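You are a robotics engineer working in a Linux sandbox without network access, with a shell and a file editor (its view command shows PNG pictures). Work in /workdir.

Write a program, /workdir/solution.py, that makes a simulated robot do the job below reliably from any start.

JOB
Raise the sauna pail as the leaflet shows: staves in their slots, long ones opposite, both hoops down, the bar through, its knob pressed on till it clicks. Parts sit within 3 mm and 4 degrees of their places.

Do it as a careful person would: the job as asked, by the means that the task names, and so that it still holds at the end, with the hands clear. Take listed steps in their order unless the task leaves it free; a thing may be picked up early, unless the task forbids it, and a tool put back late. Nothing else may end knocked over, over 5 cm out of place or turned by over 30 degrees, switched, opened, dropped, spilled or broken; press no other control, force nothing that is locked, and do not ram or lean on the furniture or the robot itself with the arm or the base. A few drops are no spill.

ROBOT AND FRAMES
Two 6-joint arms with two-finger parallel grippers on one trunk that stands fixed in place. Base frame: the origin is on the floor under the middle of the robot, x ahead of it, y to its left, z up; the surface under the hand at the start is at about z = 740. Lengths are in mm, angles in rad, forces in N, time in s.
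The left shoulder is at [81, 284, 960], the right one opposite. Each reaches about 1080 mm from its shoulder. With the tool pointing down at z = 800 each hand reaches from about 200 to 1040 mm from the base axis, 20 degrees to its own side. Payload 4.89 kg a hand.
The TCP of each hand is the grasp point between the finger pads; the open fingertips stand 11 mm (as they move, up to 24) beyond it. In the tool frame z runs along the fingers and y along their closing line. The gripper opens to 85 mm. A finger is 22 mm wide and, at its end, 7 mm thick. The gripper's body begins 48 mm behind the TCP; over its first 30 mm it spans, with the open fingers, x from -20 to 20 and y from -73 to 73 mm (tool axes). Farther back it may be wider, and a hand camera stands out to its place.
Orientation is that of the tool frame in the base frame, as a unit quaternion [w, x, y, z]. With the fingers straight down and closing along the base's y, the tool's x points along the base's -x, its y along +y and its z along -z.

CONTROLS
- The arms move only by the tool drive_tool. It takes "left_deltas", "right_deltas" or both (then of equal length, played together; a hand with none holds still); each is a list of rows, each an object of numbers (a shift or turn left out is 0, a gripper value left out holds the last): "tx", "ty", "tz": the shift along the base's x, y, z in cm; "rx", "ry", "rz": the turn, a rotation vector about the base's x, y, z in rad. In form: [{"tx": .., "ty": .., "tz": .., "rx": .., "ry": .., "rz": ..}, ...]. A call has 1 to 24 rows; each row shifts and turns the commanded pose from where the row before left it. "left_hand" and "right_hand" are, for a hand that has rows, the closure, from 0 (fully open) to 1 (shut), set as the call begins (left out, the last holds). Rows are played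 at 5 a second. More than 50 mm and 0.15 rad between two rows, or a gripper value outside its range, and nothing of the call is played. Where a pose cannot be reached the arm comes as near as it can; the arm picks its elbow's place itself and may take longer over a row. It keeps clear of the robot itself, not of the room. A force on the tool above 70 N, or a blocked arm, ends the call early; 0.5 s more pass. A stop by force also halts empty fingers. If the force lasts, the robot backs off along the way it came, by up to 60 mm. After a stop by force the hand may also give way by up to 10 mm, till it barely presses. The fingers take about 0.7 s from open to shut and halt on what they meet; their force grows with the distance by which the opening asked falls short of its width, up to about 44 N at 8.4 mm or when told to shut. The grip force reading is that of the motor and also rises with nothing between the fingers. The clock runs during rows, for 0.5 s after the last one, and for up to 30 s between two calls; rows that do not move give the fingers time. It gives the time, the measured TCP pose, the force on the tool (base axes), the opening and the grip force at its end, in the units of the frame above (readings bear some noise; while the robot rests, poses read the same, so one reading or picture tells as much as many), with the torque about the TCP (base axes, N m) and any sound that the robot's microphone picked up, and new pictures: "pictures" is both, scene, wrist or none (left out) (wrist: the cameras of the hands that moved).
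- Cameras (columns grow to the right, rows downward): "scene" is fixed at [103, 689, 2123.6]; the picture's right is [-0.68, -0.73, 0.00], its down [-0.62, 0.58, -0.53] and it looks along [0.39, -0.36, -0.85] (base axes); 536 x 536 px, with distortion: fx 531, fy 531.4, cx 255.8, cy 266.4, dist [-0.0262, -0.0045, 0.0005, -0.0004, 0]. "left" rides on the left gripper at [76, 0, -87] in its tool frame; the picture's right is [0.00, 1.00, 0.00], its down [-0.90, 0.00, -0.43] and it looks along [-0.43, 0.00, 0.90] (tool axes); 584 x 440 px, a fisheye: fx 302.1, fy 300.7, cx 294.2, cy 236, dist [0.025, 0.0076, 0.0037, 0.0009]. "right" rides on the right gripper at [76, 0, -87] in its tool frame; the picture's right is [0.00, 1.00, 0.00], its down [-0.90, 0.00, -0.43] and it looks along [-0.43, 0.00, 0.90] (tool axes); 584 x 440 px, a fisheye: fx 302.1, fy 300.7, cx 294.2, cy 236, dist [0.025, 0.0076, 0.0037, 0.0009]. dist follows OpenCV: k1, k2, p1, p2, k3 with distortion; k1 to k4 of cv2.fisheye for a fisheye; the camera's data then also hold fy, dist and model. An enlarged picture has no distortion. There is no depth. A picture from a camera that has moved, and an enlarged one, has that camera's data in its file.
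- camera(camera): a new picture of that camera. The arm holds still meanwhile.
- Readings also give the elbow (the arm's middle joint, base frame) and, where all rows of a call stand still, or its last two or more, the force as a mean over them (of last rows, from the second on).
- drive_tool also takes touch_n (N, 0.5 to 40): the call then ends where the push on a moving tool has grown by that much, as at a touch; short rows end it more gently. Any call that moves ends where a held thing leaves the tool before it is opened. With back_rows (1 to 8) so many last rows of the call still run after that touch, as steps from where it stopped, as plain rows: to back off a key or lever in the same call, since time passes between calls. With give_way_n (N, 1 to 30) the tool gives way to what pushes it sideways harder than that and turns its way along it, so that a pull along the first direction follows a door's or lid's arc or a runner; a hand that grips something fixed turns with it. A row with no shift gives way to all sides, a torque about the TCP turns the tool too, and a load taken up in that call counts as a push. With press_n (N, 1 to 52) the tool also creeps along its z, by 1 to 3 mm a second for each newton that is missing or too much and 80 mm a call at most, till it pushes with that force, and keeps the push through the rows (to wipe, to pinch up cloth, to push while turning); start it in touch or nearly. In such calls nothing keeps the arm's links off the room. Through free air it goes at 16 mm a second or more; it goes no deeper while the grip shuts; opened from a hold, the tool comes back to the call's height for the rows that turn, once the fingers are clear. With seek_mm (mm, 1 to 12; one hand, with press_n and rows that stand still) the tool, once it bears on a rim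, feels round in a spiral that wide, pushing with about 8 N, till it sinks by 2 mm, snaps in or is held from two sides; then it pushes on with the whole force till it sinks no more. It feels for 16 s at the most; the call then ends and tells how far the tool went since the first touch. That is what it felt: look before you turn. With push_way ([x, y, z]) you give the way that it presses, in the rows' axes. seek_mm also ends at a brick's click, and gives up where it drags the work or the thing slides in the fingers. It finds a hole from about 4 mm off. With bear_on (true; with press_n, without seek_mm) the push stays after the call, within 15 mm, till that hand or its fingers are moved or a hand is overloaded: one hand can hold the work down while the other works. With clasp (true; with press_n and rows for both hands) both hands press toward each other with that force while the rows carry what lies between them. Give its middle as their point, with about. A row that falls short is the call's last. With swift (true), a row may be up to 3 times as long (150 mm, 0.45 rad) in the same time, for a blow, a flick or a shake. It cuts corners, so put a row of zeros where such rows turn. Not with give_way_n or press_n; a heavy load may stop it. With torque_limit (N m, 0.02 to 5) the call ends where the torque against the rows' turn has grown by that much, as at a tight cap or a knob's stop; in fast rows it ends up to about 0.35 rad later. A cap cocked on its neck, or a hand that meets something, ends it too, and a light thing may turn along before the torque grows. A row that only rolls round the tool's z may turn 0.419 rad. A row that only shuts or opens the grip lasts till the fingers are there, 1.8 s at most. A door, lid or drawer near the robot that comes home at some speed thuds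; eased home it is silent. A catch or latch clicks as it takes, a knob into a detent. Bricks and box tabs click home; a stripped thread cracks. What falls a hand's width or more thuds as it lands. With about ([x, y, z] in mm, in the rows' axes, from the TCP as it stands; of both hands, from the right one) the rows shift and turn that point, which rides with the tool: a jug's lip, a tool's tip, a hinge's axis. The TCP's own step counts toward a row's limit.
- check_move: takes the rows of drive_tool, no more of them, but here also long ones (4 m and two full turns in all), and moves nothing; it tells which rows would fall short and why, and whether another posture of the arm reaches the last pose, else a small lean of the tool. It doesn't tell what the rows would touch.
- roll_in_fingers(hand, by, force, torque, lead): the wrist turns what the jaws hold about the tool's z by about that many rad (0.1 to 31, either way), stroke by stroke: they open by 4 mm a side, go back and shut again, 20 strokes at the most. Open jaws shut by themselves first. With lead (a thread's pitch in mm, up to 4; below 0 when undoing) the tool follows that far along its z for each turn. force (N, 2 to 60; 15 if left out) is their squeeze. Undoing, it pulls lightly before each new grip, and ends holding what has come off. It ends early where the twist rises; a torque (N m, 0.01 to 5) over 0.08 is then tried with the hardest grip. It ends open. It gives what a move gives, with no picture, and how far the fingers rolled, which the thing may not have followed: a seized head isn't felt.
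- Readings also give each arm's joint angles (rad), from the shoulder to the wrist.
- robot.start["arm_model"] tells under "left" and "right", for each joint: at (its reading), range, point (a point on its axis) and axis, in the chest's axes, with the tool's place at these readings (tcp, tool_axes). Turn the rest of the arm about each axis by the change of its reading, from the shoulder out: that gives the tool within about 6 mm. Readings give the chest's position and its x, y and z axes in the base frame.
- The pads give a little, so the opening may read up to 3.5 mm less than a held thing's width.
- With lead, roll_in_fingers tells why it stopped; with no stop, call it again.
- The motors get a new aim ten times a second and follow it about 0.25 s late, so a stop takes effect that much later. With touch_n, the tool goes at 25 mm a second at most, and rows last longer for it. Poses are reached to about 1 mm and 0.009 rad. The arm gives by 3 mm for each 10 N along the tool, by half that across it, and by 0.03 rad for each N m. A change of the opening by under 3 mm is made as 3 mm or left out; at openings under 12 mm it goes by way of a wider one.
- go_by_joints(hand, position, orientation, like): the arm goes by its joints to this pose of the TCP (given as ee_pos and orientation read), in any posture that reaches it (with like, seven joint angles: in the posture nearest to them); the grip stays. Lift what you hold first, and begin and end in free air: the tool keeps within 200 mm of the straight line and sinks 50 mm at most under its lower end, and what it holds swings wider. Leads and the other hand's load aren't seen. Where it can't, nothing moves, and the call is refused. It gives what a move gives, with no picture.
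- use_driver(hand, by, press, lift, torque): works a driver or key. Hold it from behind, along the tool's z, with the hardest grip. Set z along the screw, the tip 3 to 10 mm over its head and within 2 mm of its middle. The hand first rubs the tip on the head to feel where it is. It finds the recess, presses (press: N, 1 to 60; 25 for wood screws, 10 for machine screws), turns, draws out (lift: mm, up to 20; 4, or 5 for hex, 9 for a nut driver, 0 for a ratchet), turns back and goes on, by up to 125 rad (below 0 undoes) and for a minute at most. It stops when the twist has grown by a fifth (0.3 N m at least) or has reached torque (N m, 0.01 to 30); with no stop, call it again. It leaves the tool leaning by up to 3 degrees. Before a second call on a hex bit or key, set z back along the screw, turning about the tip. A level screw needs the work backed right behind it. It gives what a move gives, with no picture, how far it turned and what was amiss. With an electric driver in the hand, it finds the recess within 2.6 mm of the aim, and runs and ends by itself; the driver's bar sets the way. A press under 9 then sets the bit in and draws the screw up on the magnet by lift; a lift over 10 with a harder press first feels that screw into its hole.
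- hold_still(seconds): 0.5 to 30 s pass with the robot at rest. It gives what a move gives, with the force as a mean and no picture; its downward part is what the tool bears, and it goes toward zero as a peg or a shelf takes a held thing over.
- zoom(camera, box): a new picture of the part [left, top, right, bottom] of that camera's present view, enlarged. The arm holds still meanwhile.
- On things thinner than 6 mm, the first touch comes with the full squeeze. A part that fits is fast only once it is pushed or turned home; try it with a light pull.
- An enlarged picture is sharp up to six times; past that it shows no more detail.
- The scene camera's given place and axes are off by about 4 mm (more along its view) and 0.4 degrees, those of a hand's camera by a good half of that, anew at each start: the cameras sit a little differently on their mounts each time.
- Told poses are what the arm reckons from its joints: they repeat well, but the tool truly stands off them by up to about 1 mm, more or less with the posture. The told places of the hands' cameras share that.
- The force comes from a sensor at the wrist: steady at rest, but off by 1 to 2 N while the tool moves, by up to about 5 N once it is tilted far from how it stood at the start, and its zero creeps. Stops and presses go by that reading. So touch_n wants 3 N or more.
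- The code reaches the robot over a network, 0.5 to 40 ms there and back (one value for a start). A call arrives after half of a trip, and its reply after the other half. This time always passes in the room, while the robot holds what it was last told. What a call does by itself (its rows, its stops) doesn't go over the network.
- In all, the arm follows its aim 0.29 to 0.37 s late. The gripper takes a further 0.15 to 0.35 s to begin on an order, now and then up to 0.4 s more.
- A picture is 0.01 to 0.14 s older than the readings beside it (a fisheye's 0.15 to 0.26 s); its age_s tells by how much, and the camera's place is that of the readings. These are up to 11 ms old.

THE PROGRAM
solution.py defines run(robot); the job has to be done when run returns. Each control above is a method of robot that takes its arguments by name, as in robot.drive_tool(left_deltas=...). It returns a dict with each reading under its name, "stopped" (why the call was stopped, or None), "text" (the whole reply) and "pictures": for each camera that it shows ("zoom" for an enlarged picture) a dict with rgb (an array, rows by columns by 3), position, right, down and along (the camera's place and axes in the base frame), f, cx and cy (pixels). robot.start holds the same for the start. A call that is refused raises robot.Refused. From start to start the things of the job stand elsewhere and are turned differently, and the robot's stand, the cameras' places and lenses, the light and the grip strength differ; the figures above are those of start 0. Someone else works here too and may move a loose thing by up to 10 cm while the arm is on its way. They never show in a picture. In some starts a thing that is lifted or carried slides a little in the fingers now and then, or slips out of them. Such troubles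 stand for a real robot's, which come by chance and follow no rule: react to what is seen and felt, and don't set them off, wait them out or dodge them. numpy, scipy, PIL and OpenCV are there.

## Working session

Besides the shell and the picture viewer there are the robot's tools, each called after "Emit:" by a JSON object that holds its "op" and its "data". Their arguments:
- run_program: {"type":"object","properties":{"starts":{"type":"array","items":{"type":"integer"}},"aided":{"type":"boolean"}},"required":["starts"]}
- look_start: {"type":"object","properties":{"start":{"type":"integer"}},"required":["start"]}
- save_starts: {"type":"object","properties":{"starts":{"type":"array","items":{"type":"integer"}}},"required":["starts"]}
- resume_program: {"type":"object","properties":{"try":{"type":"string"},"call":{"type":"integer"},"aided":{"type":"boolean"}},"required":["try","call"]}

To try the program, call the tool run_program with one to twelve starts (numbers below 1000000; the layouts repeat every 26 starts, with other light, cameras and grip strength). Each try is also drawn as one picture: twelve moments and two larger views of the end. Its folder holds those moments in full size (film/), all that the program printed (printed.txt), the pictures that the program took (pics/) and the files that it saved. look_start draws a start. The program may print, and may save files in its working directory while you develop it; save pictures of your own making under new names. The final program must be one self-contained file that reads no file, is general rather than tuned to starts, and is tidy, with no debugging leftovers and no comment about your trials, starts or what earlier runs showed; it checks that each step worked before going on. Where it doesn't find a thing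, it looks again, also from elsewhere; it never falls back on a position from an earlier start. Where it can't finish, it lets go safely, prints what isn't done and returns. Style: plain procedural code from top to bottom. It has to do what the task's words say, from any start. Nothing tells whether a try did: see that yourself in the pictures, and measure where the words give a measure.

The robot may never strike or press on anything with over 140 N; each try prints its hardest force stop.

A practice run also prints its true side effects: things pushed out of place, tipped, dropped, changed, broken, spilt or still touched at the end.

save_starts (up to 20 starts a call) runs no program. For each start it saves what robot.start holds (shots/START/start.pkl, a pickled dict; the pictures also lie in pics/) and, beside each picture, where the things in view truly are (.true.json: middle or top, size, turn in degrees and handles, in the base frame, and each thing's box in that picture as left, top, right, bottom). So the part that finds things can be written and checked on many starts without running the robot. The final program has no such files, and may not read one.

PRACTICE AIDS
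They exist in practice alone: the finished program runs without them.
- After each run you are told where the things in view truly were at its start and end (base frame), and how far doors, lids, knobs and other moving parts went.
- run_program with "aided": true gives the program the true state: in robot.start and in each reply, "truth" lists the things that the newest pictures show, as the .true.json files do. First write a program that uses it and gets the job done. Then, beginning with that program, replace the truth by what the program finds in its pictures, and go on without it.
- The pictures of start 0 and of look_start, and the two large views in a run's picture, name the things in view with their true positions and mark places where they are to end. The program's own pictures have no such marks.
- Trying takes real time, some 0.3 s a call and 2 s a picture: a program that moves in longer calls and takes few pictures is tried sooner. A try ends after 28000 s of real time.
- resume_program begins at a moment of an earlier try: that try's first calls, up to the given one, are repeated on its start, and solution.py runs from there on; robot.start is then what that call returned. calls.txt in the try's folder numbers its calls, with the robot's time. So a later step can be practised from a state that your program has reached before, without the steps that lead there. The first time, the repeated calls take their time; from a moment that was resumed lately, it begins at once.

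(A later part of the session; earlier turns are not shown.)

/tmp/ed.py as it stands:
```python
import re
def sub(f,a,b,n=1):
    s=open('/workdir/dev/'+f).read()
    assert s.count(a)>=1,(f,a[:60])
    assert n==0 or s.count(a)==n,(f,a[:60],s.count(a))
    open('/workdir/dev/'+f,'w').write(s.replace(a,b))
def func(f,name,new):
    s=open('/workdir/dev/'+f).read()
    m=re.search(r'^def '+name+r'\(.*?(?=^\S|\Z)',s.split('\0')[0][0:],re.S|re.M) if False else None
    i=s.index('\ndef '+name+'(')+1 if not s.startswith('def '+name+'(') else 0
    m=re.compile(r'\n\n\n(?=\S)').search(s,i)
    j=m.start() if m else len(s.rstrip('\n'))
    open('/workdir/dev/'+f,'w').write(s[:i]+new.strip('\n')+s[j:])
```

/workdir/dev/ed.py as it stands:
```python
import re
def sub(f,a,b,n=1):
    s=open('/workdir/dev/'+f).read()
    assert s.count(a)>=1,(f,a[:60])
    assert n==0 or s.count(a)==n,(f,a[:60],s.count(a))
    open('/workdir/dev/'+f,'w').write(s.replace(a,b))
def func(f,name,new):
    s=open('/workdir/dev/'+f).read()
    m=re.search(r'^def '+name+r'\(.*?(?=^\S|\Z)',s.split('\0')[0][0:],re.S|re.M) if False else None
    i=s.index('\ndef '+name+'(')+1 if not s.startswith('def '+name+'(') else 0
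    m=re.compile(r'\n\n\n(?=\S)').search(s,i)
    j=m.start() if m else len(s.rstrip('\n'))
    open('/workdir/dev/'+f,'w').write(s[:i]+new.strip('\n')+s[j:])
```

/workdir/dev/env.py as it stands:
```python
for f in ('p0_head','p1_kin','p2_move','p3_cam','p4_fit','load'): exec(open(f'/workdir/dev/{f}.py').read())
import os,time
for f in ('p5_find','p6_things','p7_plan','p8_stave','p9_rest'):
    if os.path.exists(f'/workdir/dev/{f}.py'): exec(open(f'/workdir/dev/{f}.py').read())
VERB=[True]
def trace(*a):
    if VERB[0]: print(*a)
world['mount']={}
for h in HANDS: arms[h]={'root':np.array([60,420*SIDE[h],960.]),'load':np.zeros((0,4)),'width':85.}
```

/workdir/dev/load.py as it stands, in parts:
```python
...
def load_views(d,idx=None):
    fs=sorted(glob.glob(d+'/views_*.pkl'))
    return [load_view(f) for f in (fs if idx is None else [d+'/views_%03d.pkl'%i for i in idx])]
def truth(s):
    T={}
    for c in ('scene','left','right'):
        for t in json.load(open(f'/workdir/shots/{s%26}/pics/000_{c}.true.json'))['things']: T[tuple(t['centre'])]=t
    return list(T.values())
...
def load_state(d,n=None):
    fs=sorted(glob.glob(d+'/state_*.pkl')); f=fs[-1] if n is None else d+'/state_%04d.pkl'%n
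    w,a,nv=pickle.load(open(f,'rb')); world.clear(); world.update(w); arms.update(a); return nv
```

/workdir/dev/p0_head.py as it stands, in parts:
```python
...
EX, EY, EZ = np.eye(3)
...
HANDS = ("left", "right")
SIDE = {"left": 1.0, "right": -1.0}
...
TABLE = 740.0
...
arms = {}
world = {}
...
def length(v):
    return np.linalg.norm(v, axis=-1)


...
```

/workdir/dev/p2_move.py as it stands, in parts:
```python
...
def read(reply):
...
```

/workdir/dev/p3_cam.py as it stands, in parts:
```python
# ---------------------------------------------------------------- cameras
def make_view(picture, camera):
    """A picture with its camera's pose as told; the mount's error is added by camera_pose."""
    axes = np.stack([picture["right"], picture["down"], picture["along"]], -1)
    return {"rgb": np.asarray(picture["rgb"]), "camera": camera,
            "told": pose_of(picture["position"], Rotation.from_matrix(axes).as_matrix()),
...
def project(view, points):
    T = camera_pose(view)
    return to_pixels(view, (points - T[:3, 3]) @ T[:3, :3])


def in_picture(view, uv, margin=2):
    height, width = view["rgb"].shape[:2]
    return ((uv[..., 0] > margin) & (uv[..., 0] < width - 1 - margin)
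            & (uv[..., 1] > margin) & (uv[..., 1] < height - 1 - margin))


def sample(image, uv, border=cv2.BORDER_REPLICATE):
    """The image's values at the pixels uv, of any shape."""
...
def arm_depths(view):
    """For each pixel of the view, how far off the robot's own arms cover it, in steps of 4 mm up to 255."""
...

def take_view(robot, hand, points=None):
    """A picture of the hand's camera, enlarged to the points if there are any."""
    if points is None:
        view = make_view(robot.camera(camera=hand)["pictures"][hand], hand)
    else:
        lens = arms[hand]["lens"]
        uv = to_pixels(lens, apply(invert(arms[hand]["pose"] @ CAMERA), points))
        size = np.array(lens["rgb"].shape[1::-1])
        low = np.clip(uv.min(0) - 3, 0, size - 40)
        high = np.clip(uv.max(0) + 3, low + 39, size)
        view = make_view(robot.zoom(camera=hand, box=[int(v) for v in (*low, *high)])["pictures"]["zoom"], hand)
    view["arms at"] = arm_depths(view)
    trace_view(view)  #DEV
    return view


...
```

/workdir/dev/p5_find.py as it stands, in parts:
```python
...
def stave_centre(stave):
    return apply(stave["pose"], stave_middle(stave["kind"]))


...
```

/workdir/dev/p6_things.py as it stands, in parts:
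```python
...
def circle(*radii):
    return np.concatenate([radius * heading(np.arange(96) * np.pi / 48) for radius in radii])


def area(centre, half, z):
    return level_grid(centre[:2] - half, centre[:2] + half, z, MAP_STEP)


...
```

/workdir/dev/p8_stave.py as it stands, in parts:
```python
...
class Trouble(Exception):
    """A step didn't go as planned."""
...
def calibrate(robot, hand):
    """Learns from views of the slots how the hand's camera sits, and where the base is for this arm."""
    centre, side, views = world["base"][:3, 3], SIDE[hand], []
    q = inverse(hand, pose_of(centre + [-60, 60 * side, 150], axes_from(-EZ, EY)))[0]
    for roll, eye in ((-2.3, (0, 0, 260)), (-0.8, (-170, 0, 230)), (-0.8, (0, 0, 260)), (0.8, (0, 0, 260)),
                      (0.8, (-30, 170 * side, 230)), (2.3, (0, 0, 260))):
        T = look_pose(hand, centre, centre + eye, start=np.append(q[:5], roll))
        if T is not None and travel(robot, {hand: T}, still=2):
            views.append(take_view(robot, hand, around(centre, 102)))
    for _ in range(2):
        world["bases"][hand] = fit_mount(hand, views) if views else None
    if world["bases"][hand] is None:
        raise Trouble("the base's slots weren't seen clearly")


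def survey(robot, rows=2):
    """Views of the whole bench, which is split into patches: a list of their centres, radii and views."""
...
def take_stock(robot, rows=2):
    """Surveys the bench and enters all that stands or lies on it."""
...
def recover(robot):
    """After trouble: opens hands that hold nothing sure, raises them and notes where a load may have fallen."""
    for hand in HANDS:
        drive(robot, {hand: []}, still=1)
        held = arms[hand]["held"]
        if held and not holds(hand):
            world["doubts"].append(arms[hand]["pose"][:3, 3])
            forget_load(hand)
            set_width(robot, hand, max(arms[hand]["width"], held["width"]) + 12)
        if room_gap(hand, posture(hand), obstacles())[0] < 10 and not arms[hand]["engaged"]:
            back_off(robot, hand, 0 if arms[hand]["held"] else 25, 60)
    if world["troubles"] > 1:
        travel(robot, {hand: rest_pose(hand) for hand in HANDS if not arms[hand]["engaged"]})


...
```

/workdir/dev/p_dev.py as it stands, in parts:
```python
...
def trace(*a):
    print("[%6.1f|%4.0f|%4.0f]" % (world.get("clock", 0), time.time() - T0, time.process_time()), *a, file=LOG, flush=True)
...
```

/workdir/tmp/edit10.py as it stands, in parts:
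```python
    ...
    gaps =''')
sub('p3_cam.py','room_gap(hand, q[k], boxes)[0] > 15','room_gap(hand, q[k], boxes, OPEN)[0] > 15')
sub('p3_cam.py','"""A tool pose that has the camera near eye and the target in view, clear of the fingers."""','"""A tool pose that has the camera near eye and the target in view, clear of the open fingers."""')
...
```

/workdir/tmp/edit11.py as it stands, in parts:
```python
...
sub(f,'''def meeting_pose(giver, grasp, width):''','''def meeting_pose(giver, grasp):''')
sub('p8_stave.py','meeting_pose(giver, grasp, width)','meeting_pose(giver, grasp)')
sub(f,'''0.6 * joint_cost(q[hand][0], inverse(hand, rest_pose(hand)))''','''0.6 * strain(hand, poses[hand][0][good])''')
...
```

```bash
cd /workdir/dev; python3 - <<'E'
from ed import *
sub('p3_cam.py','''def take_view(robot, hand, points=None):''','''def colour_table(view):
    """A table that takes a camera's colour cast out of its pictures, from its view of the bench's green top."""
    uv = project(view, area(world["base"][:3, 3] - 30 * EX, np.array([190, 560]), TABLE))
    colours = sample(cv2.blur(view["rgb"], (5, 5)), uv[in_picture(view, uv)]) + 1.0
    redness = colours[:, 0] / colours[:, 1]
    top = np.median(colours[redness <= np.percentile(redness, 33)], 0)
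    ramps = [np.interp(np.arange(256), [0, 240, 255], [0, 240 * gain, 255 * max(gain, 1)])
             for gain in BENCH_TINT * top[0] / top]
    return np.stack(ramps, -1).clip(0, 255).round().astype(np.uint8)[None]


def take_view(robot, hand, points=None):''')
sub('p3_cam.py','''    view["arms at"] = arm_depths(view)
''','''    view["rgb"] = cv2.LUT(view["rgb"], arms[hand]["colour table"])
    view["arms at"] = arm_depths(view)
''')
sub('p3_cam.py','''# ---------------------------------------------------------------- cameras
''','''# ---------------------------------------------------------------- cameras
BENCH_TINT = np.array([1.0, 1.2, 1.03])


''')
sub('p8_stave.py','''    for hand in HANDS:
        calibrate(robot, hand)
''','''    for hand in HANDS:
        arms[hand]["colour table"] = colour_table(arms[hand]["lens"])
        calibrate(robot, hand)
''')
E
cat > t_survey2.py <<'E'
exec(open('/workdir/dev/env.py').read())
VERB[0]=False
def pic(d,h):
    p=json.load(open(f'{d}/pics/000_{h}.json')); p['rgb']=cv2.imread(f'{d}/pics/000_{h}.png')[:,:,::-1].copy(); return p
mode=sys.argv[1]
for a in sys.argv[2:]:
    d='/workdir/runs/'+a; s=int(a.split('start')[1]); t0=time.time()
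    f=sorted(glob.glob(d+'/state_*.pkl'))[0]; load_state(d,int(f[-8:-4])); world.update(easel=[],bumps=[],fixed=[],things={},staves=[],placed={})
    V=load_views(d,range(13,37)); b=world['base'][:3,3]; P=[]
    if mode!='raw':
        m=world['mount']; world['mount']={}
        L={h:colour_table(make_view(pic(d,h),h)) for h in HANDS}; world['mount']=m
        for v in V:
            v['rgb']=cv2.LUT(v['rgb'],L[v['camera']])
            if mode!='wb': v['rgb']=np.clip(v['rgb']*float(mode),0,255).astype(np.uint8)
    for k,(x,y) in enumerate(((-90, -160), (190, -160), (190, 160), (-90, 160))):
        for j,h in enumerate(HANDS): P.append((b+[x,320*SIDE[h]+y,-10],215,V[6*k+j:6*k+6:2]))
    survey=lambda r,rows:P
    world['fitted']=[]
    G=[]; ft=find_thing
    def find_thing(n,v,g):
        r=ft(n,v,g); G.append(round(float(r[0]),2)); return r
    take_stock(None); find_thing=ft
    tr=truth(s); ok=lambda x,t: length(stave_centre(x)-t['centre'])<12 and (x['kind']=='long')==(t['size'][2]>150)
    bb=world['bench'].reshape(-1,2)
    print(s,mode,(bb.min(0)-b[:2]).round(),(bb.max(0)-b[:2]).round(),len(world['racks']),len(world['easel']),G,'n',len(world['staves']),'g %.3f'%np.mean([x['grade'] for x in world['staves']]),'miss',[(t['centre'],t['size'][2]) for t in tr if not any(ok(x,t) for x in world['staves'])],
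      'extra',[(x['kind'],stave_centre(x).round(),round(x['grade'],2)) for x in world['staves'] if not any(ok(x,t) for t in tr)],round(time.time()-t0),flush=True)
E
cd ..; R="033_start122 033_start130 033_start125 029_start105 026_start79 029_start101"; (timeout 560 python3 dev/t_survey2.py raw $R > tmp/r1.txt 2>&1 &  timeout 560 python3 dev/t_survey2.py wb $R > tmp/r2.txt 2>&1; wait); cat tmp/r1.txt tmp/r2.txt
```

```text
122 raw [-248.  -32.] [468. 648.] 2 2 [0.71, 0.87, 0.65, 0.76] n 8 g 0.714 miss [([661.0, -422.0, 747.0], 193.0), ([906.0, -365.0, 747.0], 123.0), ([579.0, -419.0, 747.0], 123.0), ([863.0, -33.0, 747.0], 123.0), ([896.0, -234.0, 747.0], 123.0), ([517.0, -433.0, 747.0], 123.0), ([857.0, -99.0, 747.0], 123.0), ([888.0, -429.0, 753.0], 123.0)] extra [] 96
130 raw [-248. -646.] [472. 646.] 2 2 [0.69, 0.82, 0.78, 0.71] n 16 g 0.743 miss [] extra [] 61
125 raw [-248. -648.] [470. 648.] 2 2 [0.74, 0.82, 0.75, 0.76] n 16 g 0.749 miss [] extra [] 53
105 raw [-250. -648.] [470. 648.] 2 2 [0.72, 0.84, 0.75, 0.78] n 16 g 0.799 miss [] extra [] 48
79 raw [-250. -648.] [516. 650.] 2 2 [0.69, 0.84, 0.72, 0.7] n 16 g 0.731 miss [] extra [] 53
101 raw [-250. -648.] [470. 650.] 2 2 [0.65, 0.78, 0.71, 0.7] n 16 g 0.743 miss [] extra [] 58
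122 wb [-248. -646.] [470. 648.] 2 2 [0.7, 0.86, 0.65, 0.74] n 17 g 0.705 miss [] extra [('long', array([ 452., -536.,  753.]), np.float64(0.51))] 66
130 wb [-250. -646.] [472. 648.] 2 2 [0.69, 0.82, 0.78, 0.7] n 16 g 0.747 miss [] extra [] 61
125 wb [-250. -648.] [470. 648.] 2 2 [0.74, 0.82, 0.76, 0.76] n 16 g 0.748 miss [] extra [] 57
105 wb [-250. -646.] [470. 646.] 2 2 [0.72, 0.85, 0.75, 0.78] n 16 g 0.798 miss [] extra [] 50
79 wb [-248. -648.] [468. 650.] 2 2 [0.69, 0.83, 0.72, 0.71] n 16 g 0.731 miss [] extra [] 52
101 wb [-250. -648.] [472. 650.] 2 2 [0.65, 0.78, 0.71, 0.71] n 16 g 0.742 miss [] extra [] 57
```

```bash
cd /workdir; R="033_start129 033_start123 029_start103 029_start92 033_start128 029_start107"; (timeout 570 python3 dev/t_survey2.py 0.72 $R > tmp/r1.txt 2>&1 &  timeout 570 python3 dev/t_survey2.py wb $R > tmp/r2.txt 2>&1; wait); cat tmp/r1.txt tmp/r2.txt
```

```text
129 0.72 [-248. -648.] [470. 648.] 2 0 [0.76, 0.73, 0.76, 0.7] n 14 g 0.686 miss [([855.0, -270.0, 747.0], 123.0), ([909.0, -25.0, 747.0], 123.0)] extra [] 48
123 0.72 [-248. -646.] [468. 648.] 2 2 [0.72, 0.76, 0.75, 0.78] n 15 g 0.694 miss [([920.0, 390.0, 754.0], 123.0)] extra [] 49
103 0.72 [-248. -648.] [470. 648.] 2 0 [0.7, 0.78, 0.76, 0.7] n 15 g 0.681 miss [([909.0, -25.0, 747.0], 123.0)] extra [] 44
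92 0.72 [-248. -648.] [470. 648.] 2 0 [0.7, 0.66, 0.75, 0.73] n 15 g 0.720 miss [([738.0, 439.0, 801.0], 123.0)] extra [] 52
128 0.72 [-248. -648.] [470. 648.] 2 2 [0.78, 0.93, 0.8, 0.82] n 16 g 0.790 miss [] extra [] 46
107 0.72 [-248. -648.] [470. 648.] 2 2 [0.66, 0.76, 0.76, 0.73] n 15 g 0.763 miss [([956.0, 390.0, 747.0], 123.0)] extra [] 52
129 wb [-248. -648.] [470. 648.] 2 2 [0.77, 0.74, 0.77, 0.7] n 15 g 0.752 miss [([909.0, -25.0, 747.0], 123.0)] extra [] 56
123 wb [-248. -646.] [468. 648.] 2 2 [0.73, 0.76, 0.77, 0.79] n 16 g 0.743 miss [] extra [] 54
103 wb [-248. -648.] [470. 648.] 2 2 [0.7, 0.78, 0.77, 0.71] n 15 g 0.745 miss [([909.0, -25.0, 747.0], 123.0)] extra [] 55
92 wb [-248. -648.] [470. 648.] 2 2 [0.7, 0.76, 0.76, 0.74] n 16 g 0.736 miss [] extra [] 56
128 wb [-248. -648.] [470. 648.] 2 2 [0.76, 0.93, 0.8, 0.82] n 16 g 0.796 miss [] extra [] 51
107 wb [-248. -648.] [470. 648.] 2 2 [0.66, 0.76, 0.76, 0.74] n 17 g 0.749 miss [] extra [('long', array([ 453., -485.,  755.]), np.float64(0.51))] 58
```

```bash
cd /workdir/dev; grep -n "calibrate(" p*.py; python3 - <<'E'
from ed import *
func('p3_cam.py','colour_table','''
def colour_table(wide_view, base_views):
    """A table that evens out a camera's pictures: their tint by the bench's green top, their brightness by the base."""
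    centre = world["base"][:3, 3]
    uv = project(wide_view, area(centre - 30 * EX, np.array([190, 560]), TABLE))
    colours = sample(cv2.blur(wide_view["rgb"], (5, 5)), uv[in_picture(wide_view, uv)]) + 1.0
    redness = colours[:, 0] / colours[:, 1]
    top = np.median(colours[redness <= np.percentile(redness, 33)], 0)
    wood = np.median([sample(view["rgb"][..., 0], project(view, centre + circle(15, 35, 55))) for view in base_views])
    ramps = [np.interp(np.arange(256), [0, 240, 255], [0, 240 * gain, 255 * max(gain, 1)])
             for gain in max(1, BASE_RED / wood) * BENCH_TINT * top[0] / top]
    return np.stack(ramps, -1).clip(0, 255).round().astype(np.uint8)[None]
''')
sub('p3_cam.py','''    view["rgb"] = cv2.LUT(view["rgb"], arms[hand]["colour table"])
''','''    if "colour table" in arms[hand]:
        view["rgb"] = cv2.LUT(view["rgb"], arms[hand]["colour table"])
''')
sub('p3_cam.py','''BENCH_TINT = np.array([1.0, 1.2, 1.03])
''','''# All colour tests take pictures in which the bench's top has this tint and the base at least this much red.
BENCH_TINT, BASE_RED = np.array([1.0, 1.2, 1.03]), 200.0
''')
sub('p8_stave.py','''        arms[hand]["colour table"] = colour_table(arms[hand]["lens"])
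''','')
sub('p8_stave.py','''        raise Trouble("the base's slots weren't seen clearly")
''','''        raise Trouble("the base's slots weren't seen clearly")
    arms[hand]["colour table"] = colour_table(arms[hand]["lens"], views)
    trace("colours", hand, arms[hand]["colour table"][0, 100])  #DEV
''')
sub('p8_stave.py','''"""Learns from views of the slots how the hand's camera sits, and where the base is for this arm."""''','''"""Learns from views of the slots how the hand's camera sits and sees, and where the base is for this arm."""''')
s=open('t_survey2.py').read()
a=s.index("    if mode!='raw':"); b=s.index("    for k,(x,y)")
s=s[:a]+'''    if mode!='raw':
        C=load_views(d,range(1,13)); W={h:make_view(pic(d,h),h) for h in HANDS}
        if mode!='wb':
            for v in V+C+list(W.values()): v['rgb']=np.clip(v['rgb']*np.array(eval(mode)),0,255).astype(np.uint8)
        L={h:colour_table(W[h],[v for v in C if v['camera']==h]) for h in HANDS}; print([L[h][0,100] for h in HANDS],end=' ')
        for v in V: v['rgb']=cv2.LUT(v['rgb'],L[v['camera']])
'''+s[b:]
open('t_survey2.py','w').write(s)
E
cd ..; R="033_start129 033_start123 029_start103 029_start92 029_start107"; (timeout 570 python3 dev/t_survey2.py 0.72 $R > tmp/r1.txt 2>&1 & (timeout 290 python3 dev/t_survey2.py "[1.45,1.3,1.1]" 033_start123 029_start92 033_start128;  timeout 280 python3 dev/t_survey2.py "[1.1,1.3,1.55]" 033_start123 029_start92 033_start128) > tmp/r2.txt 2>&1; wait); cat tmp/r1.txt tmp/r2.txt
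```

```text
p8_stave.py:15:def calibrate(robot, hand):
p8_stave.py:675:        calibrate(robot, hand)
[array([152, 154, 163], dtype=uint8), array([142, 144, 149], dtype=uint8)] 129 0.72 [-248. -648.] [470. 648.] 2 2 [0.77, 0.74, 0.77, 0.71] n 15 g 0.752 miss [([909.0, -25.0, 747.0], 123.0)] extra [] 58
[array([141, 141, 142], dtype=uint8), array([144, 140, 136], dtype=uint8)] 123 0.72 [-248. -646.] [468. 648.] 2 2 [0.73, 0.76, 0.76, 0.8] n 16 g 0.743 miss [] extra [] 57
[array([148, 141, 133], dtype=uint8), array([142, 131, 122], dtype=uint8)] 103 0.72 [-250. -648.] [470. 648.] 2 2 [0.69, 0.79, 0.76, 0.71] n 15 g 0.745 miss [([909.0, -25.0, 747.0], 123.0)] extra [] 55
[array([140, 138, 139], dtype=uint8), array([148, 148, 145], dtype=uint8)] 92 0.72 [-248. -648.] [470. 648.] 2 2 [0.7, 0.76, 0.76, 0.74] n 16 g 0.736 miss [] extra [] 56
[array([137, 132, 132], dtype=uint8), array([133, 136, 137], dtype=uint8)] 107 0.72 [-248. -648.] [470. 648.] 2 2 [0.66, 0.76, 0.76, 0.73] n 17 g 0.748 miss [] extra [('long', array([ 453., -485.,  755.]), np.float64(0.51))] 51
[array([100, 111, 133], dtype=uint8), array([100, 108, 124], dtype=uint8)] 123 [1.45,1.3,1.1] [-248. -646.] [468. 648.] 2 2 [0.73, 0.77, 0.77, 0.8] n 16 g 0.736 miss [] extra [] 62
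[array([100, 110, 130], dtype=uint8), array([100, 112, 130], dtype=uint8)] 92 [1.45,1.3,1.1] [-248. -648.] [470. 648.] 2 2 [0.71, 0.77, 0.77, 0.75] n 16 g 0.733 miss [] extra [] 65
[array([100, 114, 132], dtype=uint8), array([100, 111, 125], dtype=uint8)] 128 [1.45,1.3,1.1] [-248. -648.] [470. 648.] 2 2 [0.76, 0.92, 0.81, 0.83] n 16 g 0.801 miss [] extra [] 55
[array([100,  84,  71], dtype=uint8), array([100,  82,  67], dtype=uint8)] 123 [1.1,1.3,1.55] [-248. -646.] [468. 648.] 2 2 [0.73, 0.76, 0.77, 0.79] n 16 g 0.742 miss [] extra [] 58
[array([100,  84,  70], dtype=uint8), array([100,  84,  70], dtype=uint8)] 92 [1.1,1.3,1.55] [-248. -648.] [470. 648.] 2 2 [0.71, 0.76, 0.76, 0.74] n 16 g 0.736 miss [] extra [] 50
[array([100,  88,  71], dtype=uint8), array([100,  84,  68], dtype=uint8)] 128 [1.1,1.3,1.55] [-248. -648.] [470. 648.] 2 2 [0.76, 0.94, 0.8, 0.83] n 16 g 0.795 miss [] extra [] 49
```

```bash
cd /workdir; cp -r dev tmp/dev_bak12; python3 dev/final.py /workdir/solution.py; python3 -m py_compile solution.py; cp solution.py tmp/final_034b.py; grep -n "trace\|DEV\|open(" solution.py | head; df -h /workdir | tail -1
```

```text
3003 lines; 0 long
['at pail', 'bar', 'base', 'base in doubt', 'bases', 'bench', 'bumps', 'doubts', 'dragged', 'easel', 'failed', 'fitted', 'fixed', 'fresh', 'from above', 'heard', 'layer', 'mount', 'parked', 'placed', 'pressed at', 'presses', 'racks', 'searches', 'sheet', 'staves', 'stocks', 'surveys', 'taken at', 'things', 'troubles']
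/dev/vda        252G   36G   46G  44% /
```

Emit:
{"op": "run_program", "data": {"starts": [122,132,133,134,135,136,137,138,139,140,141,142]}}

```text
start 122: the program ran to its end; ended at 1376 s after 905 calls; force stops 0; side effects: none; picture: runs/034_start122/film.png
truly, at the start (base frame, mm): long stave middle [661.0, -422.0, 747.0], turned -179.0 degrees; short stave middle [906.0, -365.0, 747.0], turned 13.0 degrees; short stave middle [579.0, -419.0, 747.0], turned 173.0 degrees; short stave middle [863.0, -33.0, 747.0], turned -41.0 degrees; short stave middle [896.0, -234.0, 747.0], turned -82.0 degrees; short stave middle [517.0, -433.0, 747.0], turned 162.0 degrees; short stave middle [857.0, -99.0, 747.0], turned -50.0 degrees; short stave middle [888.0, -429.0, 753.0], turned -167.0 degrees; long stave middle [728.0, 549.0, 747.0], turned -69.0 degrees; short stave middle [708.0, 497.0, 747.0], turned -154.0 degrees; short stave middle [858.0, 23.0, 756.0], turned -48.0 degrees; short stave middle [610.0, 135.0, 747.0], turned -151.0 degrees; short stave middle [656.0, 162.0, 747.0], turned 15.0 degrees; short stave middle [812.0, 181.0, 769.0], turned -25.0 degrees; short stave middle [919.0, 397.0, 747.0], turned -38.0 degrees; short stave middle [942.0, 326.0, 747.0], turned -8.0 degrees
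truly, at the end (base frame, mm): long stave middle [710.0, -84.0, 845.0], turned -90.0 degrees; short stave middle [678.0, -77.0, 810.0], turned -112.0 degrees; short stave middle [633.0, -32.0, 810.0], turned -158.0 degrees; short stave middle [742.0, -78.0, 810.0], turned -67.0 degrees; short stave middle [651.0, 59.0, 810.0], turned 136.0 degrees; short stave middle [651.0, -59.0, 810.0], turned -135.0 degrees; short stave middle [788.0, 32.0, 810.0], turned 22.0 degrees; short stave middle [626.0, 0.0, 810.0], turned 180.0 degrees; long stave middle [710.0, 84.0, 845.0], turned 90.0 degrees; short stave middle [633.0, 32.0, 810.0], turned 157.0 degrees; short stave middle [742.0, 77.0, 810.0], turned 67.0 degrees; short stave middle [770.0, 59.0, 810.0], turned 44.0 degrees; short stave middle [788.0, -32.0, 810.0], turned -23.0 degrees; short stave middle [769.0, -60.0, 810.0], turned -45.0 degrees; short stave middle [678.0, 78.0, 810.0], turned 113.0 degrees; short stave middle [794.0, 0.0, 810.0], turned 0.0 degrees
The pail is raised.

start 132: the program ran to its end; ended at 1524 s after 972 calls; force stops 0; side effects: none; picture: runs/034_start132/film.png
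truly, at the start (base frame, mm): long stave middle [610.0, -458.0, 751.0], turned 161.0 degrees; short stave middle [664.0, -463.0, 747.0], turned -77.0 degrees; short stave middle [816.0, -430.0, 769.0], turned 92.0 degrees; short stave middle [525.0, -426.0, 748.0], turned 155.0 degrees; short stave middle [883.0, -491.0, 747.0], turned -72.0 degrees; short stave middle [912.0, -328.0, 747.0], turned -84.0 degrees; short stave middle [548.0, -531.0, 747.0], turned -104.0 degrees; short stave middle [894.0, -140.0, 747.0], turned 163.0 degrees; long stave middle [900.0, 248.0, 747.0], turned 34.0 degrees; short stave middle [759.0, 466.0, 747.0], turned -10.0 degrees; short stave middle [903.0, 47.0, 747.0], turned -81.0 degrees; short stave middle [812.0, 92.0, 747.0], turned -89.0 degrees; short stave middle [649.0, 416.0, 747.0], turned 83.0 degrees; short stave middle [755.0, 273.0, 808.0], turned 180.0 degrees; short stave middle [960.0, 386.0, 747.0], turned -67.0 degrees; short stave middle [830.0, 18.0, 758.0], turned -154.0 degrees
truly, at the end (base frame, mm): long stave middle [710.0, -134.0, 846.0], turned -90.0 degrees; short stave middle [633.0, -18.0, 810.0], turned 157.0 degrees; short stave middle [678.0, 27.0, 810.0], turned 112.0 degrees; short stave middle [633.0, -82.0, 810.0], turned -158.0 degrees; short stave middle [678.0, -127.0, 810.0], turned -112.0 degrees; short stave middle [794.0, -50.0, 810.0], turned -1.0 degrees; short stave middle [651.0, 9.0, 810.0], turned 135.0 degrees; short stave middle [742.0, 27.0, 810.0], turned 68.0 degrees; long stave middle [710.0, 33.0, 846.0], turned 90.0 degrees; short stave middle [770.0, 9.0, 810.0], turned 45.0 degrees; short stave middle [742.0, -127.0, 810.0], turned -68.0 degrees; short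 stave middle [769.0, -109.0, 810.0], turned -45.0 degrees; short stave middle [626.0, -50.0, 810.0], turned 179.0 degrees; short stave middle [651.0, -109.0, 810.0], turned -135.0 degrees; short stave middle [787.0, -82.0, 810.0], turned -23.0 degrees; short stave middle [788.0, -18.0, 810.0], turned 23.0 degrees
The pail is raised.

start 133: the program ran to its end; ended at 1426 s after 932 calls; force stops 0; side effects: none; picture: runs/034_start133/film.png
truly, at the start (base frame, mm): long stave middle [604.0, -371.0, 747.0], turned 105.0 degrees; short stave middle [880.0, -161.0, 747.0], turned -166.0 degrees; short stave middle [570.0, -336.0, 747.0], turned 131.0 degrees; short stave middle [653.0, -134.0, 762.0], turned -136.0 degrees; short stave middle [829.0, -30.0, 756.0], turned 142.0 degrees; short stave middle [849.0, 39.0, 747.0], turned 11.0 degrees; short stave middle [912.0, -376.0, 747.0], turned 106.0 degrees; short stave middle [710.0, -350.0, 747.0], turned -169.0 degrees; long stave middle [616.0, 184.0, 747.0], turned 54.0 degrees; short stave middle [935.0, 496.0, 747.0], turned -125.0 degrees; short stave middle [864.0, 115.0, 747.0], turned 47.0 degrees; short stave middle [719.0, 553.0, 747.0], turned 135.0 degrees; short stave middle [969.0, 292.0, 747.0], turned -97.0 degrees; short stave middle [604.0, 425.0, 747.0], turned 70.0 degrees; short stave middle [956.0, 390.0, 747.0], turned -108.0 degrees; short stave middle [890.0, 348.0, 755.0], turned 111.0 degrees
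truly, at the end (base frame, mm): long stave middle [710.0, 133.0, 845.0], turned 90.0 degrees; short stave middle [787.0, 17.0, 810.0], turned -21.0 degrees; short stave middle [632.0, 17.0, 810.0], turned -157.0 degrees; short stave middle [742.0, 127.0, 810.0], turned 67.0 degrees; short stave middle [787.0, 81.0, 810.0], turned 23.0 degrees; short stave middle [769.0, 109.0, 810.0], turned 45.0 degrees; short stave middle [678.0, -28.0, 810.0], turned -112.0 degrees; short stave middle [626.0, 50.0, 810.0], turned -180.0 degrees; long stave middle [710.0, -35.0, 845.0], turned -90.0 degrees; short stave middle [794.0, 49.0, 810.0], turned 0.0 degrees; short stave middle [742.0, -28.0, 810.0], turned -68.0 degrees; short stave middle [632.0, 82.0, 810.0], turned 158.0 degrees; short stave middle [651.0, 109.0, 810.0], turned 136.0 degrees; short stave middle [651.0, -10.0, 810.0], turned -135.0 degrees; short stave middle [678.0, 127.0, 811.0], turned 112.0 degrees; short stave middle [769.0, -10.0, 810.0], turned -45.0 degrees
The pail is raised.

start 134: the program ran to its end; ended at 1478 s after 960 calls; force stops 0; side effects: none; picture: runs/034_start134/film.png
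truly, at the start (base frame, mm): long stave middle [865.0, -209.0, 747.0], turned -139.0 degrees; short stave middle [643.0, -386.0, 747.0], turned 177.0 degrees; short stave middle [843.0, -452.0, 747.0], turned -111.0 degrees; short stave middle [813.0, -85.0, 761.0], turned -101.0 degrees; short stave middle [902.0, -404.0, 747.0], turned -156.0 degrees; short stave middle [928.0, -217.0, 747.0], turned -137.0 degrees; short stave middle [671.0, -257.0, 757.0], turned -32.0 degrees; short stave middle [776.0, -85.0, 747.0], turned -87.0 degrees; long stave middle [623.0, 204.0, 755.0], turned -125.0 degrees; short stave middle [853.0, 126.0, 747.0], turned 5.0 degrees; short stave middle [785.0, -58.0, 761.0], turned 98.0 degrees; short stave middle [933.0, 349.0, 747.0], turned -29.0 degrees; short stave middle [580.0, 204.0, 748.0], turned -116.0 degrees; short stave middle [816.0, 306.0, 769.0], turned 68.0 degrees; short stave middle [815.0, 231.0, 769.0], turned 0.0 degrees; short stave middle [478.0, 109.0, 747.0], turned 33.0 degrees
truly, at the end (base frame, mm): long stave middle [710.0, -34.0, 845.0], turned -90.0 degrees; short stave middle [633.0, 82.0, 810.0], turned 158.0 degrees; short stave middle [678.0, -27.0, 810.0], turned -113.0 degrees; short stave middle [769.0, 109.0, 810.0], turned 45.0 degrees; short stave middle [651.0, 109.0, 810.0], turned 135.0 degrees; short stave middle [651.0, -10.0, 810.0], turned -135.0 degrees; short stave middle [742.0, -28.0, 810.0], turned -67.0 degrees; short stave middle [626.0, 50.0, 810.0], turned 180.0 degrees; long stave middle [710.0, 133.0, 845.0], turned 90.0 degrees; short stave middle [742.0, 127.0, 810.0], turned 68.0 degrees; short stave middle [769.0, -10.0, 810.0], turned -44.0 degrees; short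 stave middle [678.0, 128.0, 810.0], turned 112.0 degrees; short stave middle [633.0, 18.0, 810.0], turned -157.0 degrees; short stave middle [794.0, 49.0, 810.0], turned 0.0 degrees; short stave middle [787.0, 17.0, 810.0], turned -22.0 degrees; short stave middle [788.0, 81.0, 810.0], turned 22.0 degrees
The pail is raised.

start 135: the program ran to its end; ended at 1733 s after 1125 calls; force stops 0; side effects: none; picture: runs/034_start135/film.png
truly, at the start (base frame, mm): long stave middle [645.0, -419.0, 747.0], turned -112.0 degrees; short stave middle [990.0, -375.0, 747.0], turned -67.0 degrees; short stave middle [847.0, -247.0, 765.0], turned 0.0 degrees; short stave middle [855.0, -500.0, 747.0], turned 40.0 degrees; short stave middle [912.0, -340.0, 747.0], turned 137.0 degrees; short stave middle [503.0, -451.0, 747.0], turned -7.0 degrees; short stave middle [706.0, -402.0, 747.0], turned -157.0 degrees; short stave middle [795.0, -124.0, 747.0], turned -102.0 degrees; long stave middle [777.0, 370.0, 768.0], turned 40.0 degrees; short stave middle [976.0, 303.0, 747.0], turned 11.0 degrees; short stave middle [715.0, 530.0, 747.0], turned 166.0 degrees; short stave middle [897.0, 265.0, 747.0], turned 130.0 degrees; short stave middle [822.0, 207.0, 769.0], turned -11.0 degrees; short stave middle [847.0, 319.0, 765.0], turned 0.0 degrees; short stave middle [850.0, 15.0, 755.0], turned -143.0 degrees; short stave middle [863.0, 45.0, 747.0], turned -130.0 degrees
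truly, at the end (base frame, mm): long stave middle [710.0, 83.0, 846.0], turned 90.0 degrees; short stave middle [651.0, 59.0, 810.0], turned 135.0 degrees; short stave middle [742.0, 77.0, 810.0], turned 67.0 degrees; short stave middle [632.0, 32.0, 810.0], turned 158.0 degrees; short stave middle [677.0, 77.0, 810.0], turned 113.0 degrees; short stave middle [626.0, 0.0, 810.0], turned -180.0 degrees; short stave middle [632.0, -33.0, 810.0], turned -157.0 degrees; short stave middle [794.0, 0.0, 810.0], turned 0.0 degrees; long stave middle [710.0, -84.0, 846.0], turned -90.0 degrees; short stave middle [651.0, -60.0, 810.0], turned -134.0 degrees; short stave middle [787.0, 32.0, 810.0], turned 23.0 degrees; short stave middle [678.0, -78.0, 810.0], turned -113.0 degrees; short stave middle [742.0, -78.0, 810.0], turned -68.0 degrees; short stave middle [769.0, -60.0, 810.0], turned -45.0 degrees; short stave middle [787.0, -33.0, 810.0], turned -22.0 degrees; short stave middle [769.0, 59.0, 810.0], turned 45.0 degrees
The pail is raised.

start 136: the program ran to its end; ended at 1786 s after 1090 calls; force stops 0; side effects: none; picture: runs/034_start136/film.png
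truly, at the start (base frame, mm): long stave middle [847.0, -273.0, 761.0], turned -143.0 degrees; short stave middle [925.0, -385.0, 761.0], turned 113.0 degrees; short stave middle [771.0, -254.0, 769.0], turned 171.0 degrees; short stave middle [711.0, -658.0, 747.0], turned -142.0 degrees; short stave middle [891.0, -406.0, 747.0], turned 134.0 degrees; short stave middle [553.0, -590.0, 747.0], turned 136.0 degrees; short stave middle [585.0, -219.0, 747.0], turned -169.0 degrees; short stave middle [954.0, -501.0, 747.0], turned -5.0 degrees; long stave middle [916.0, 157.0, 747.0], turned 14.0 degrees; short stave middle [867.0, 82.0, 756.0], turned -8.0 degrees; short stave middle [670.0, 15.0, 747.0], turned -56.0 degrees; short stave middle [846.0, -266.0, 747.0], turned 37.0 degrees; short stave middle [572.0, 280.0, 747.0], turned 125.0 degrees; short stave middle [694.0, 268.0, 747.0], turned -27.0 degrees; short stave middle [839.0, -38.0, 747.0], turned -87.0 degrees; short stave middle [878.0, 199.0, 747.0], turned 169.0 degrees
truly, at the end (base frame, mm): long stave middle [708.0, -234.0, 845.0], turned -91.0 degrees; short stave middle [651.0, -89.0, 810.0], turned 133.0 degrees; short stave middle [793.0, -151.0, 810.0], turned -1.0 degrees; short stave middle [743.0, -73.0, 810.0], turned 67.0 degrees; short stave middle [632.0, -116.0, 810.0], turned 156.0 degrees; short stave middle [786.0, -183.0, 810.0], turned -24.0 degrees; short stave middle [740.0, -228.0, 810.0], turned -68.0 degrees; short stave middle [679.0, -72.0, 810.0], turned 111.0 degrees; long stave middle [711.0, -66.0, 845.0], turned 89.0 degrees; short stave middle [649.0, -208.0, 810.0], turned -137.0 degrees; short stave middle [787.0, -119.0, 810.0], turned 21.0 degrees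; short stave middle [625.0, -148.0, 810.0], turned 179.0 degrees; short stave middle [676.0, -227.0, 810.0], turned -114.0 degrees; short stave middle [770.0, -92.0, 810.0], turned 44.0 degrees; short stave middle [767.0, -210.0, 810.0], turned -46.0 degrees; short stave middle [631.0, -180.0, 811.0], turned -159.0 degrees
The pail is raised.

start 137: the program ran to its end; ended at 1573 s after 1019 calls; force stops 0; side effects: none; picture: runs/034_start137/film.png
truly, at the start (base frame, mm): long stave middle [867.0, -62.0, 776.0], turned 114.0 degrees; short stave middle [566.0, -323.0, 747.0], turned 172.0 degrees; short stave middle [854.0, -81.0, 765.0], turned -66.0 degrees; short stave middle [770.0, -76.0, 747.0], turned 22.0 degrees; short stave middle [690.0, -319.0, 747.0], turned 37.0 degrees; short stave middle [879.0, -64.0, 747.0], turned -7.0 degrees; short stave middle [756.0, -474.0, 747.0], turned 170.0 degrees; short stave middle [649.0, -495.0, 747.0], turned 103.0 degrees; long stave middle [798.0, 272.0, 769.0], turned 66.0 degrees; short stave middle [786.0, 548.0, 747.0], turned 22.0 degrees; short stave middle [652.0, 462.0, 747.0], turned -17.0 degrees; short stave middle [864.0, 83.0, 747.0], turned 48.0 degrees; short stave middle [770.0, 179.0, 750.0], turned 170.0 degrees; short stave middle [819.0, 427.0, 769.0], turned 89.0 degrees; short stave middle [884.0, 203.0, 747.0], turned -168.0 degrees; short stave middle [832.0, 174.0, 757.0], turned 158.0 degrees
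truly, at the end (base frame, mm): long stave middle [710.0, 134.0, 845.0], turned 90.0 degrees; short stave middle [678.0, 127.0, 810.0], turned 112.0 degrees; short stave middle [770.0, 109.0, 810.0], turned 46.0 degrees; short stave middle [742.0, -28.0, 810.0], turned -67.0 degrees; short stave middle [678.0, -28.0, 810.0], turned -112.0 degrees; short stave middle [626.0, 50.0, 810.0], turned 180.0 degrees; short stave middle [633.0, 82.0, 810.0], turned 157.0 degrees; short stave middle [651.0, 109.0, 810.0], turned 135.0 degrees; long stave middle [710.0, -35.0, 846.0], turned -90.0 degrees; short stave middle [769.0, -10.0, 810.0], turned -45.0 degrees; short stave middle [651.0, -10.0, 810.0], turned -135.0 degrees; short stave middle [742.0, 127.0, 811.0], turned 68.0 degrees; short stave middle [787.0, 18.0, 810.0], turned -23.0 degrees; short stave middle [633.0, 18.0, 810.0], turned -158.0 degrees; short stave middle [788.0, 82.0, 810.0], turned 22.0 degrees; short stave middle [794.0, 50.0, 810.0], turned -1.0 degrees
The pail is raised.

start 138: the program ran to its end; ended at 1548 s after 1002 calls; force stops 0; side effects: none; picture: runs/034_start138/film.png
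truly, at the start (base frame, mm): long stave middle [654.0, -523.0, 747.0], turned 33.0 degrees; short stave middle [928.0, -99.0, 747.0], turned 164.0 degrees; short stave middle [733.0, -450.0, 747.0], turned 26.0 degrees; short stave middle [783.0, -566.0, 747.0], turned 18.0 degrees; short stave middle [923.0, -248.0, 747.0], turned 17.0 degrees; short stave middle [971.0, -524.0, 747.0], turned -87.0 degrees; short stave middle [897.0, 22.0, 747.0], turned -179.0 degrees; short stave middle [870.0, -23.0, 768.0], turned 17.0 degrees; long stave middle [866.0, 310.0, 769.0], turned 3.0 degrees; short stave middle [969.0, 282.0, 747.0], turned -158.0 degrees; short stave middle [967.0, 369.0, 747.0], turned 10.0 degrees; short stave middle [940.0, 120.0, 747.0], turned 175.0 degrees; short stave middle [685.0, 386.0, 747.0], turned -32.0 degrees; short stave middle [721.0, 222.0, 769.0], turned -159.0 degrees; short stave middle [966.0, 200.0, 747.0], turned 44.0 degrees; short stave middle [846.0, 129.0, 769.0], turned 3.0 degrees
truly, at the end (base frame, mm): long stave middle [760.0, 33.0, 845.0], turned 90.0 degrees; short stave middle [792.0, 27.0, 810.0], turned 67.0 degrees; short stave middle [819.0, 9.0, 810.0], turned 45.0 degrees; short stave middle [844.0, -50.0, 810.0], turned 0.0 degrees; short stave middle [676.0, -50.0, 810.0], turned -180.0 degrees; short stave middle [701.0, 9.0, 810.0], turned 135.0 degrees; short stave middle [837.0, -18.0, 810.0], turned 23.0 degrees; short stave middle [728.0, 27.0, 810.0], turned 112.0 degrees; long stave middle [760.0, -134.0, 845.0], turned -90.0 degrees; short stave middle [728.0, -128.0, 810.0], turned -113.0 degrees; short stave middle [683.0, -18.0, 810.0], turned 157.0 degrees; short stave middle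 [683.0, -82.0, 810.0], turned -157.0 degrees; short stave middle [819.0, -110.0, 810.0], turned -45.0 degrees; short stave middle [838.0, -83.0, 810.0], turned -23.0 degrees; short stave middle [701.0, -110.0, 810.0], turned -135.0 degrees; short stave middle [792.0, -128.0, 810.0], turned -68.0 degrees
The pail is raised.

start 139: the program ran to its end; ended at 1616 s after 988 calls; force stops 0; side effects: none; picture: runs/034_start139/film.png
truly, at the start (base frame, mm): long stave middle [691.0, -365.0, 754.0], turned -96.0 degrees; short stave middle [725.0, -513.0, 747.0], turned -96.0 degrees; short stave middle [771.0, -126.0, 754.0], turned 91.0 degrees; short stave middle [927.0, -89.0, 747.0], turned -45.0 degrees; short stave middle [944.0, -157.0, 747.0], turned -100.0 degrees; short stave middle [697.0, -420.0, 747.0], turned -124.0 degrees; short stave middle [891.0, -489.0, 747.0], turned 165.0 degrees; short stave middle [1010.0, -316.0, 747.0], turned 56.0 degrees; long stave middle [680.0, 249.0, 762.0], turned 27.0 degrees; short stave middle [849.0, 132.0, 747.0], turned -86.0 degrees; short stave middle [894.0, 52.0, 747.0], turned -158.0 degrees; short stave middle [671.0, 413.0, 747.0], turned 66.0 degrees; short stave middle [1006.0, 280.0, 747.0], turned 115.0 degrees; short stave middle [870.0, 143.0, 761.0], turned 94.0 degrees; short stave middle [947.0, 482.0, 747.0], turned 9.0 degrees; short stave middle [955.0, 368.0, 747.0], turned -58.0 degrees
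truly, at the end (base frame, mm): long stave middle [761.0, -85.0, 845.0], turned -90.0 degrees; short stave middle [701.0, 59.0, 810.0], turned 135.0 degrees; short stave middle [792.0, 77.0, 810.0], turned 68.0 degrees; short stave middle [838.0, 32.0, 810.0], turned 23.0 degrees; short stave middle [819.0, 59.0, 810.0], turned 46.0 degrees; short stave middle [683.0, 31.0, 810.0], turned 158.0 degrees; short stave middle [701.0, -60.0, 810.0], turned -135.0 degrees; short stave middle [683.0, -33.0, 810.0], turned -157.0 degrees; long stave middle [760.0, 83.0, 845.0], turned 90.0 degrees; short stave middle [676.0, -1.0, 810.0], turned -180.0 degrees; short stave middle [792.0, -78.0, 810.0], turned -67.0 degrees; short stave middle [838.0, -32.0, 810.0], turned -22.0 degrees; short stave middle [729.0, -78.0, 810.0], turned -113.0 degrees; short stave middle [820.0, -60.0, 810.0], turned -45.0 degrees; short stave middle [728.0, 77.0, 810.0], turned 113.0 degrees; short stave middle [844.0, -1.0, 810.0], turned 0.0 degrees
The pail is raised.

start 140: the program ran to its end; ended at 1549 s after 980 calls; force stops 0; side effects: none; picture: runs/034_start140/film.png
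truly, at the start (base frame, mm): long stave middle [951.0, -345.0, 747.0], turned 13.0 degrees; short stave middle [866.0, -370.0, 754.0], turned 171.0 degrees; short stave middle [729.0, -540.0, 747.0], turned -113.0 degrees; short stave middle [873.0, 235.0, 747.0], turned -87.0 degrees; short stave middle [715.0, -422.0, 747.0], turned 14.0 degrees; short stave middle [838.0, -122.0, 747.0], turned -12.0 degrees; short stave middle [531.0, -471.0, 747.0], turned 109.0 degrees; short stave middle [848.0, -290.0, 764.0], turned 0.0 degrees; long stave middle [638.0, 167.0, 747.0], turned 166.0 degrees; short stave middle [871.0, 438.0, 747.0], turned -50.0 degrees; short stave middle [964.0, 328.0, 747.0], turned -47.0 degrees; short stave middle [663.0, 152.0, 753.0], turned 133.0 degrees; short stave middle [583.0, 200.0, 764.0], turned -100.0 degrees; short stave middle [789.0, 526.0, 747.0], turned -43.0 degrees; short stave middle [905.0, -31.0, 747.0], turned -3.0 degrees; short stave middle [892.0, 474.0, 747.0], turned -144.0 degrees
truly, at the end (base frame, mm): long stave middle [710.0, -84.0, 845.0], turned -90.0 degrees; short stave middle [651.0, 59.0, 810.0], turned 135.0 degrees; short stave middle [794.0, 0.0, 810.0], turned -1.0 degrees; short stave middle [678.0, -78.0, 810.0], turned -112.0 degrees; short stave middle [626.0, 0.0, 810.0], turned 180.0 degrees; short stave middle [742.0, 77.0, 810.0], turned 68.0 degrees; short stave middle [788.0, -32.0, 810.0], turned -23.0 degrees; short stave middle [633.0, 32.0, 810.0], turned 158.0 degrees; long stave middle [710.0, 84.0, 845.0], turned 90.0 degrees; short stave middle [633.0, -32.0, 810.0], turned -157.0 degrees; short stave middle [678.0, 77.0, 810.0], turned 112.0 degrees; short stave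 middle [788.0, 33.0, 810.0], turned 23.0 degrees; short stave middle [742.0, -78.0, 810.0], turned -67.0 degrees; short stave middle [770.0, -59.0, 810.0], turned -45.0 degrees; short stave middle [769.0, 59.0, 810.0], turned 45.0 degrees; short stave middle [651.0, -59.0, 810.0], turned -135.0 degrees
The pail is raised.

start 141: the program ran to its end; ended at 1451 s after 927 calls; force stops 0; side effects: none; picture: runs/034_start141/film.png
truly, at the start (base frame, mm): long stave middle [1019.0, -498.0, 747.0], turned 47.0 degrees; short stave middle [679.0, -502.0, 747.0], turned -3.0 degrees; short stave middle [891.0, -517.0, 747.0], turned -91.0 degrees; short stave middle [686.0, -288.0, 756.0], turned -177.0 degrees; short stave middle [1003.0, -287.0, 747.0], turned -138.0 degrees; short stave middle [604.0, -515.0, 747.0], turned -172.0 degrees; short stave middle [1038.0, -271.0, 747.0], turned -138.0 degrees; short stave middle [936.0, -222.0, 747.0], turned 161.0 degrees; long stave middle [838.0, 332.0, 769.0], turned 9.0 degrees; short stave middle [706.0, 483.0, 747.0], turned 77.0 degrees; short stave middle [970.0, 392.0, 747.0], turned -87.0 degrees; short stave middle [838.0, -193.0, 747.0], turned -91.0 degrees; short stave middle [643.0, 380.0, 747.0], turned 98.0 degrees; short stave middle [932.0, 232.0, 747.0], turned 10.0 degrees; short stave middle [757.0, 396.0, 747.0], turned -9.0 degrees; short stave middle [892.0, 89.0, 747.0], turned 103.0 degrees
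truly, at the end (base frame, mm): long stave middle [760.0, -134.0, 845.0], turned -90.0 degrees; short stave middle [838.0, -18.0, 810.0], turned 22.0 degrees; short stave middle [844.0, -51.0, 810.0], turned 1.0 degrees; short stave middle [793.0, 27.0, 810.0], turned 67.0 degrees; short stave middle [683.0, -82.0, 810.0], turned -158.0 degrees; short stave middle [683.0, -18.0, 810.0], turned 158.0 degrees; short stave middle [677.0, -50.0, 810.0], turned -180.0 degrees; short stave middle [728.0, -127.0, 810.0], turned -113.0 degrees; long stave middle [761.0, 34.0, 846.0], turned 90.0 degrees; short stave middle [819.0, -110.0, 810.0], turned -45.0 degrees; short stave middle [701.0, 9.0, 810.0], turned 134.0 degrees; short stave middle [792.0, -128.0, 810.0], turned -68.0 degrees; short stave middle [820.0, 9.0, 810.0], turned 45.0 degrees; short stave middle [728.0, 27.0, 810.0], turned 112.0 degrees; short stave middle [838.0, -83.0, 810.0], turned -22.0 degrees; short stave middle [701.0, -109.0, 810.0], turned -135.0 degrees
The pail is raised.

start 142: the program ran to its end; ended at 1538 s after 983 calls; force stops 0; side effects: none; picture: runs/034_start142/film.png
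truly, at the start (base frame, mm): long stave middle [709.0, -587.0, 747.0], turned -139.0 degrees; short stave middle [642.0, -483.0, 747.0], turned -23.0 degrees; short stave middle [587.0, -599.0, 747.0], turned -108.0 degrees; short stave middle [946.0, -460.0, 747.0], turned 180.0 degrees; short stave middle [877.0, -431.0, 747.0], turned -172.0 degrees; short stave middle [590.0, -647.0, 747.0], turned -7.0 degrees; short stave middle [525.0, -480.0, 747.0], turned 14.0 degrees; short stave middle [888.0, -143.0, 747.0], turned -169.0 degrees; long stave middle [857.0, 379.0, 747.0], turned -139.0 degrees; short stave middle [679.0, 340.0, 756.0], turned -37.0 degrees; short stave middle [964.0, 220.0, 747.0], turned -131.0 degrees; short stave middle [765.0, 36.0, 747.0], turned 82.0 degrees; short stave middle [891.0, 49.0, 747.0], turned -17.0 degrees; short stave middle [775.0, 407.0, 747.0], turned -81.0 degrees; short stave middle [658.0, 378.0, 747.0], turned 143.0 degrees; short stave middle [971.0, 337.0, 747.0], turned -97.0 degrees
truly, at the end (base frame, mm): long stave middle [710.0, -184.0, 845.0], turned -90.0 degrees; short stave middle [794.0, -100.0, 810.0], turned -1.0 degrees; short stave middle [678.0, -177.0, 810.0], turned -112.0 degrees; short stave middle [651.0, -41.0, 810.0], turned 135.0 degrees; short stave middle [678.0, -23.0, 810.0], turned 112.0 degrees; short stave middle [651.0, -160.0, 810.0], turned -135.0 degrees; short stave middle [633.0, -68.0, 810.0], turned 157.0 degrees; short stave middle [742.0, -23.0, 810.0], turned 68.0 degrees; long stave middle [710.0, -17.0, 846.0], turned 90.0 degrees; short stave middle [788.0, -68.0, 810.0], turned 23.0 degrees; short stave middle [787.0, -132.0, 810.0], turned -23.0 degrees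; short stave middle [770.0, -41.0, 810.0], turned 45.0 degrees; short stave middle [626.0, -100.0, 810.0], turned 180.0 degrees; short stave middle [769.0, -159.0, 810.0], turned -45.0 degrees; short stave middle [742.0, -178.0, 810.0], turned -67.0 degrees; short stave middle [633.0, -132.0, 810.0], turned -158.0 degrees
The pail is raised.
```

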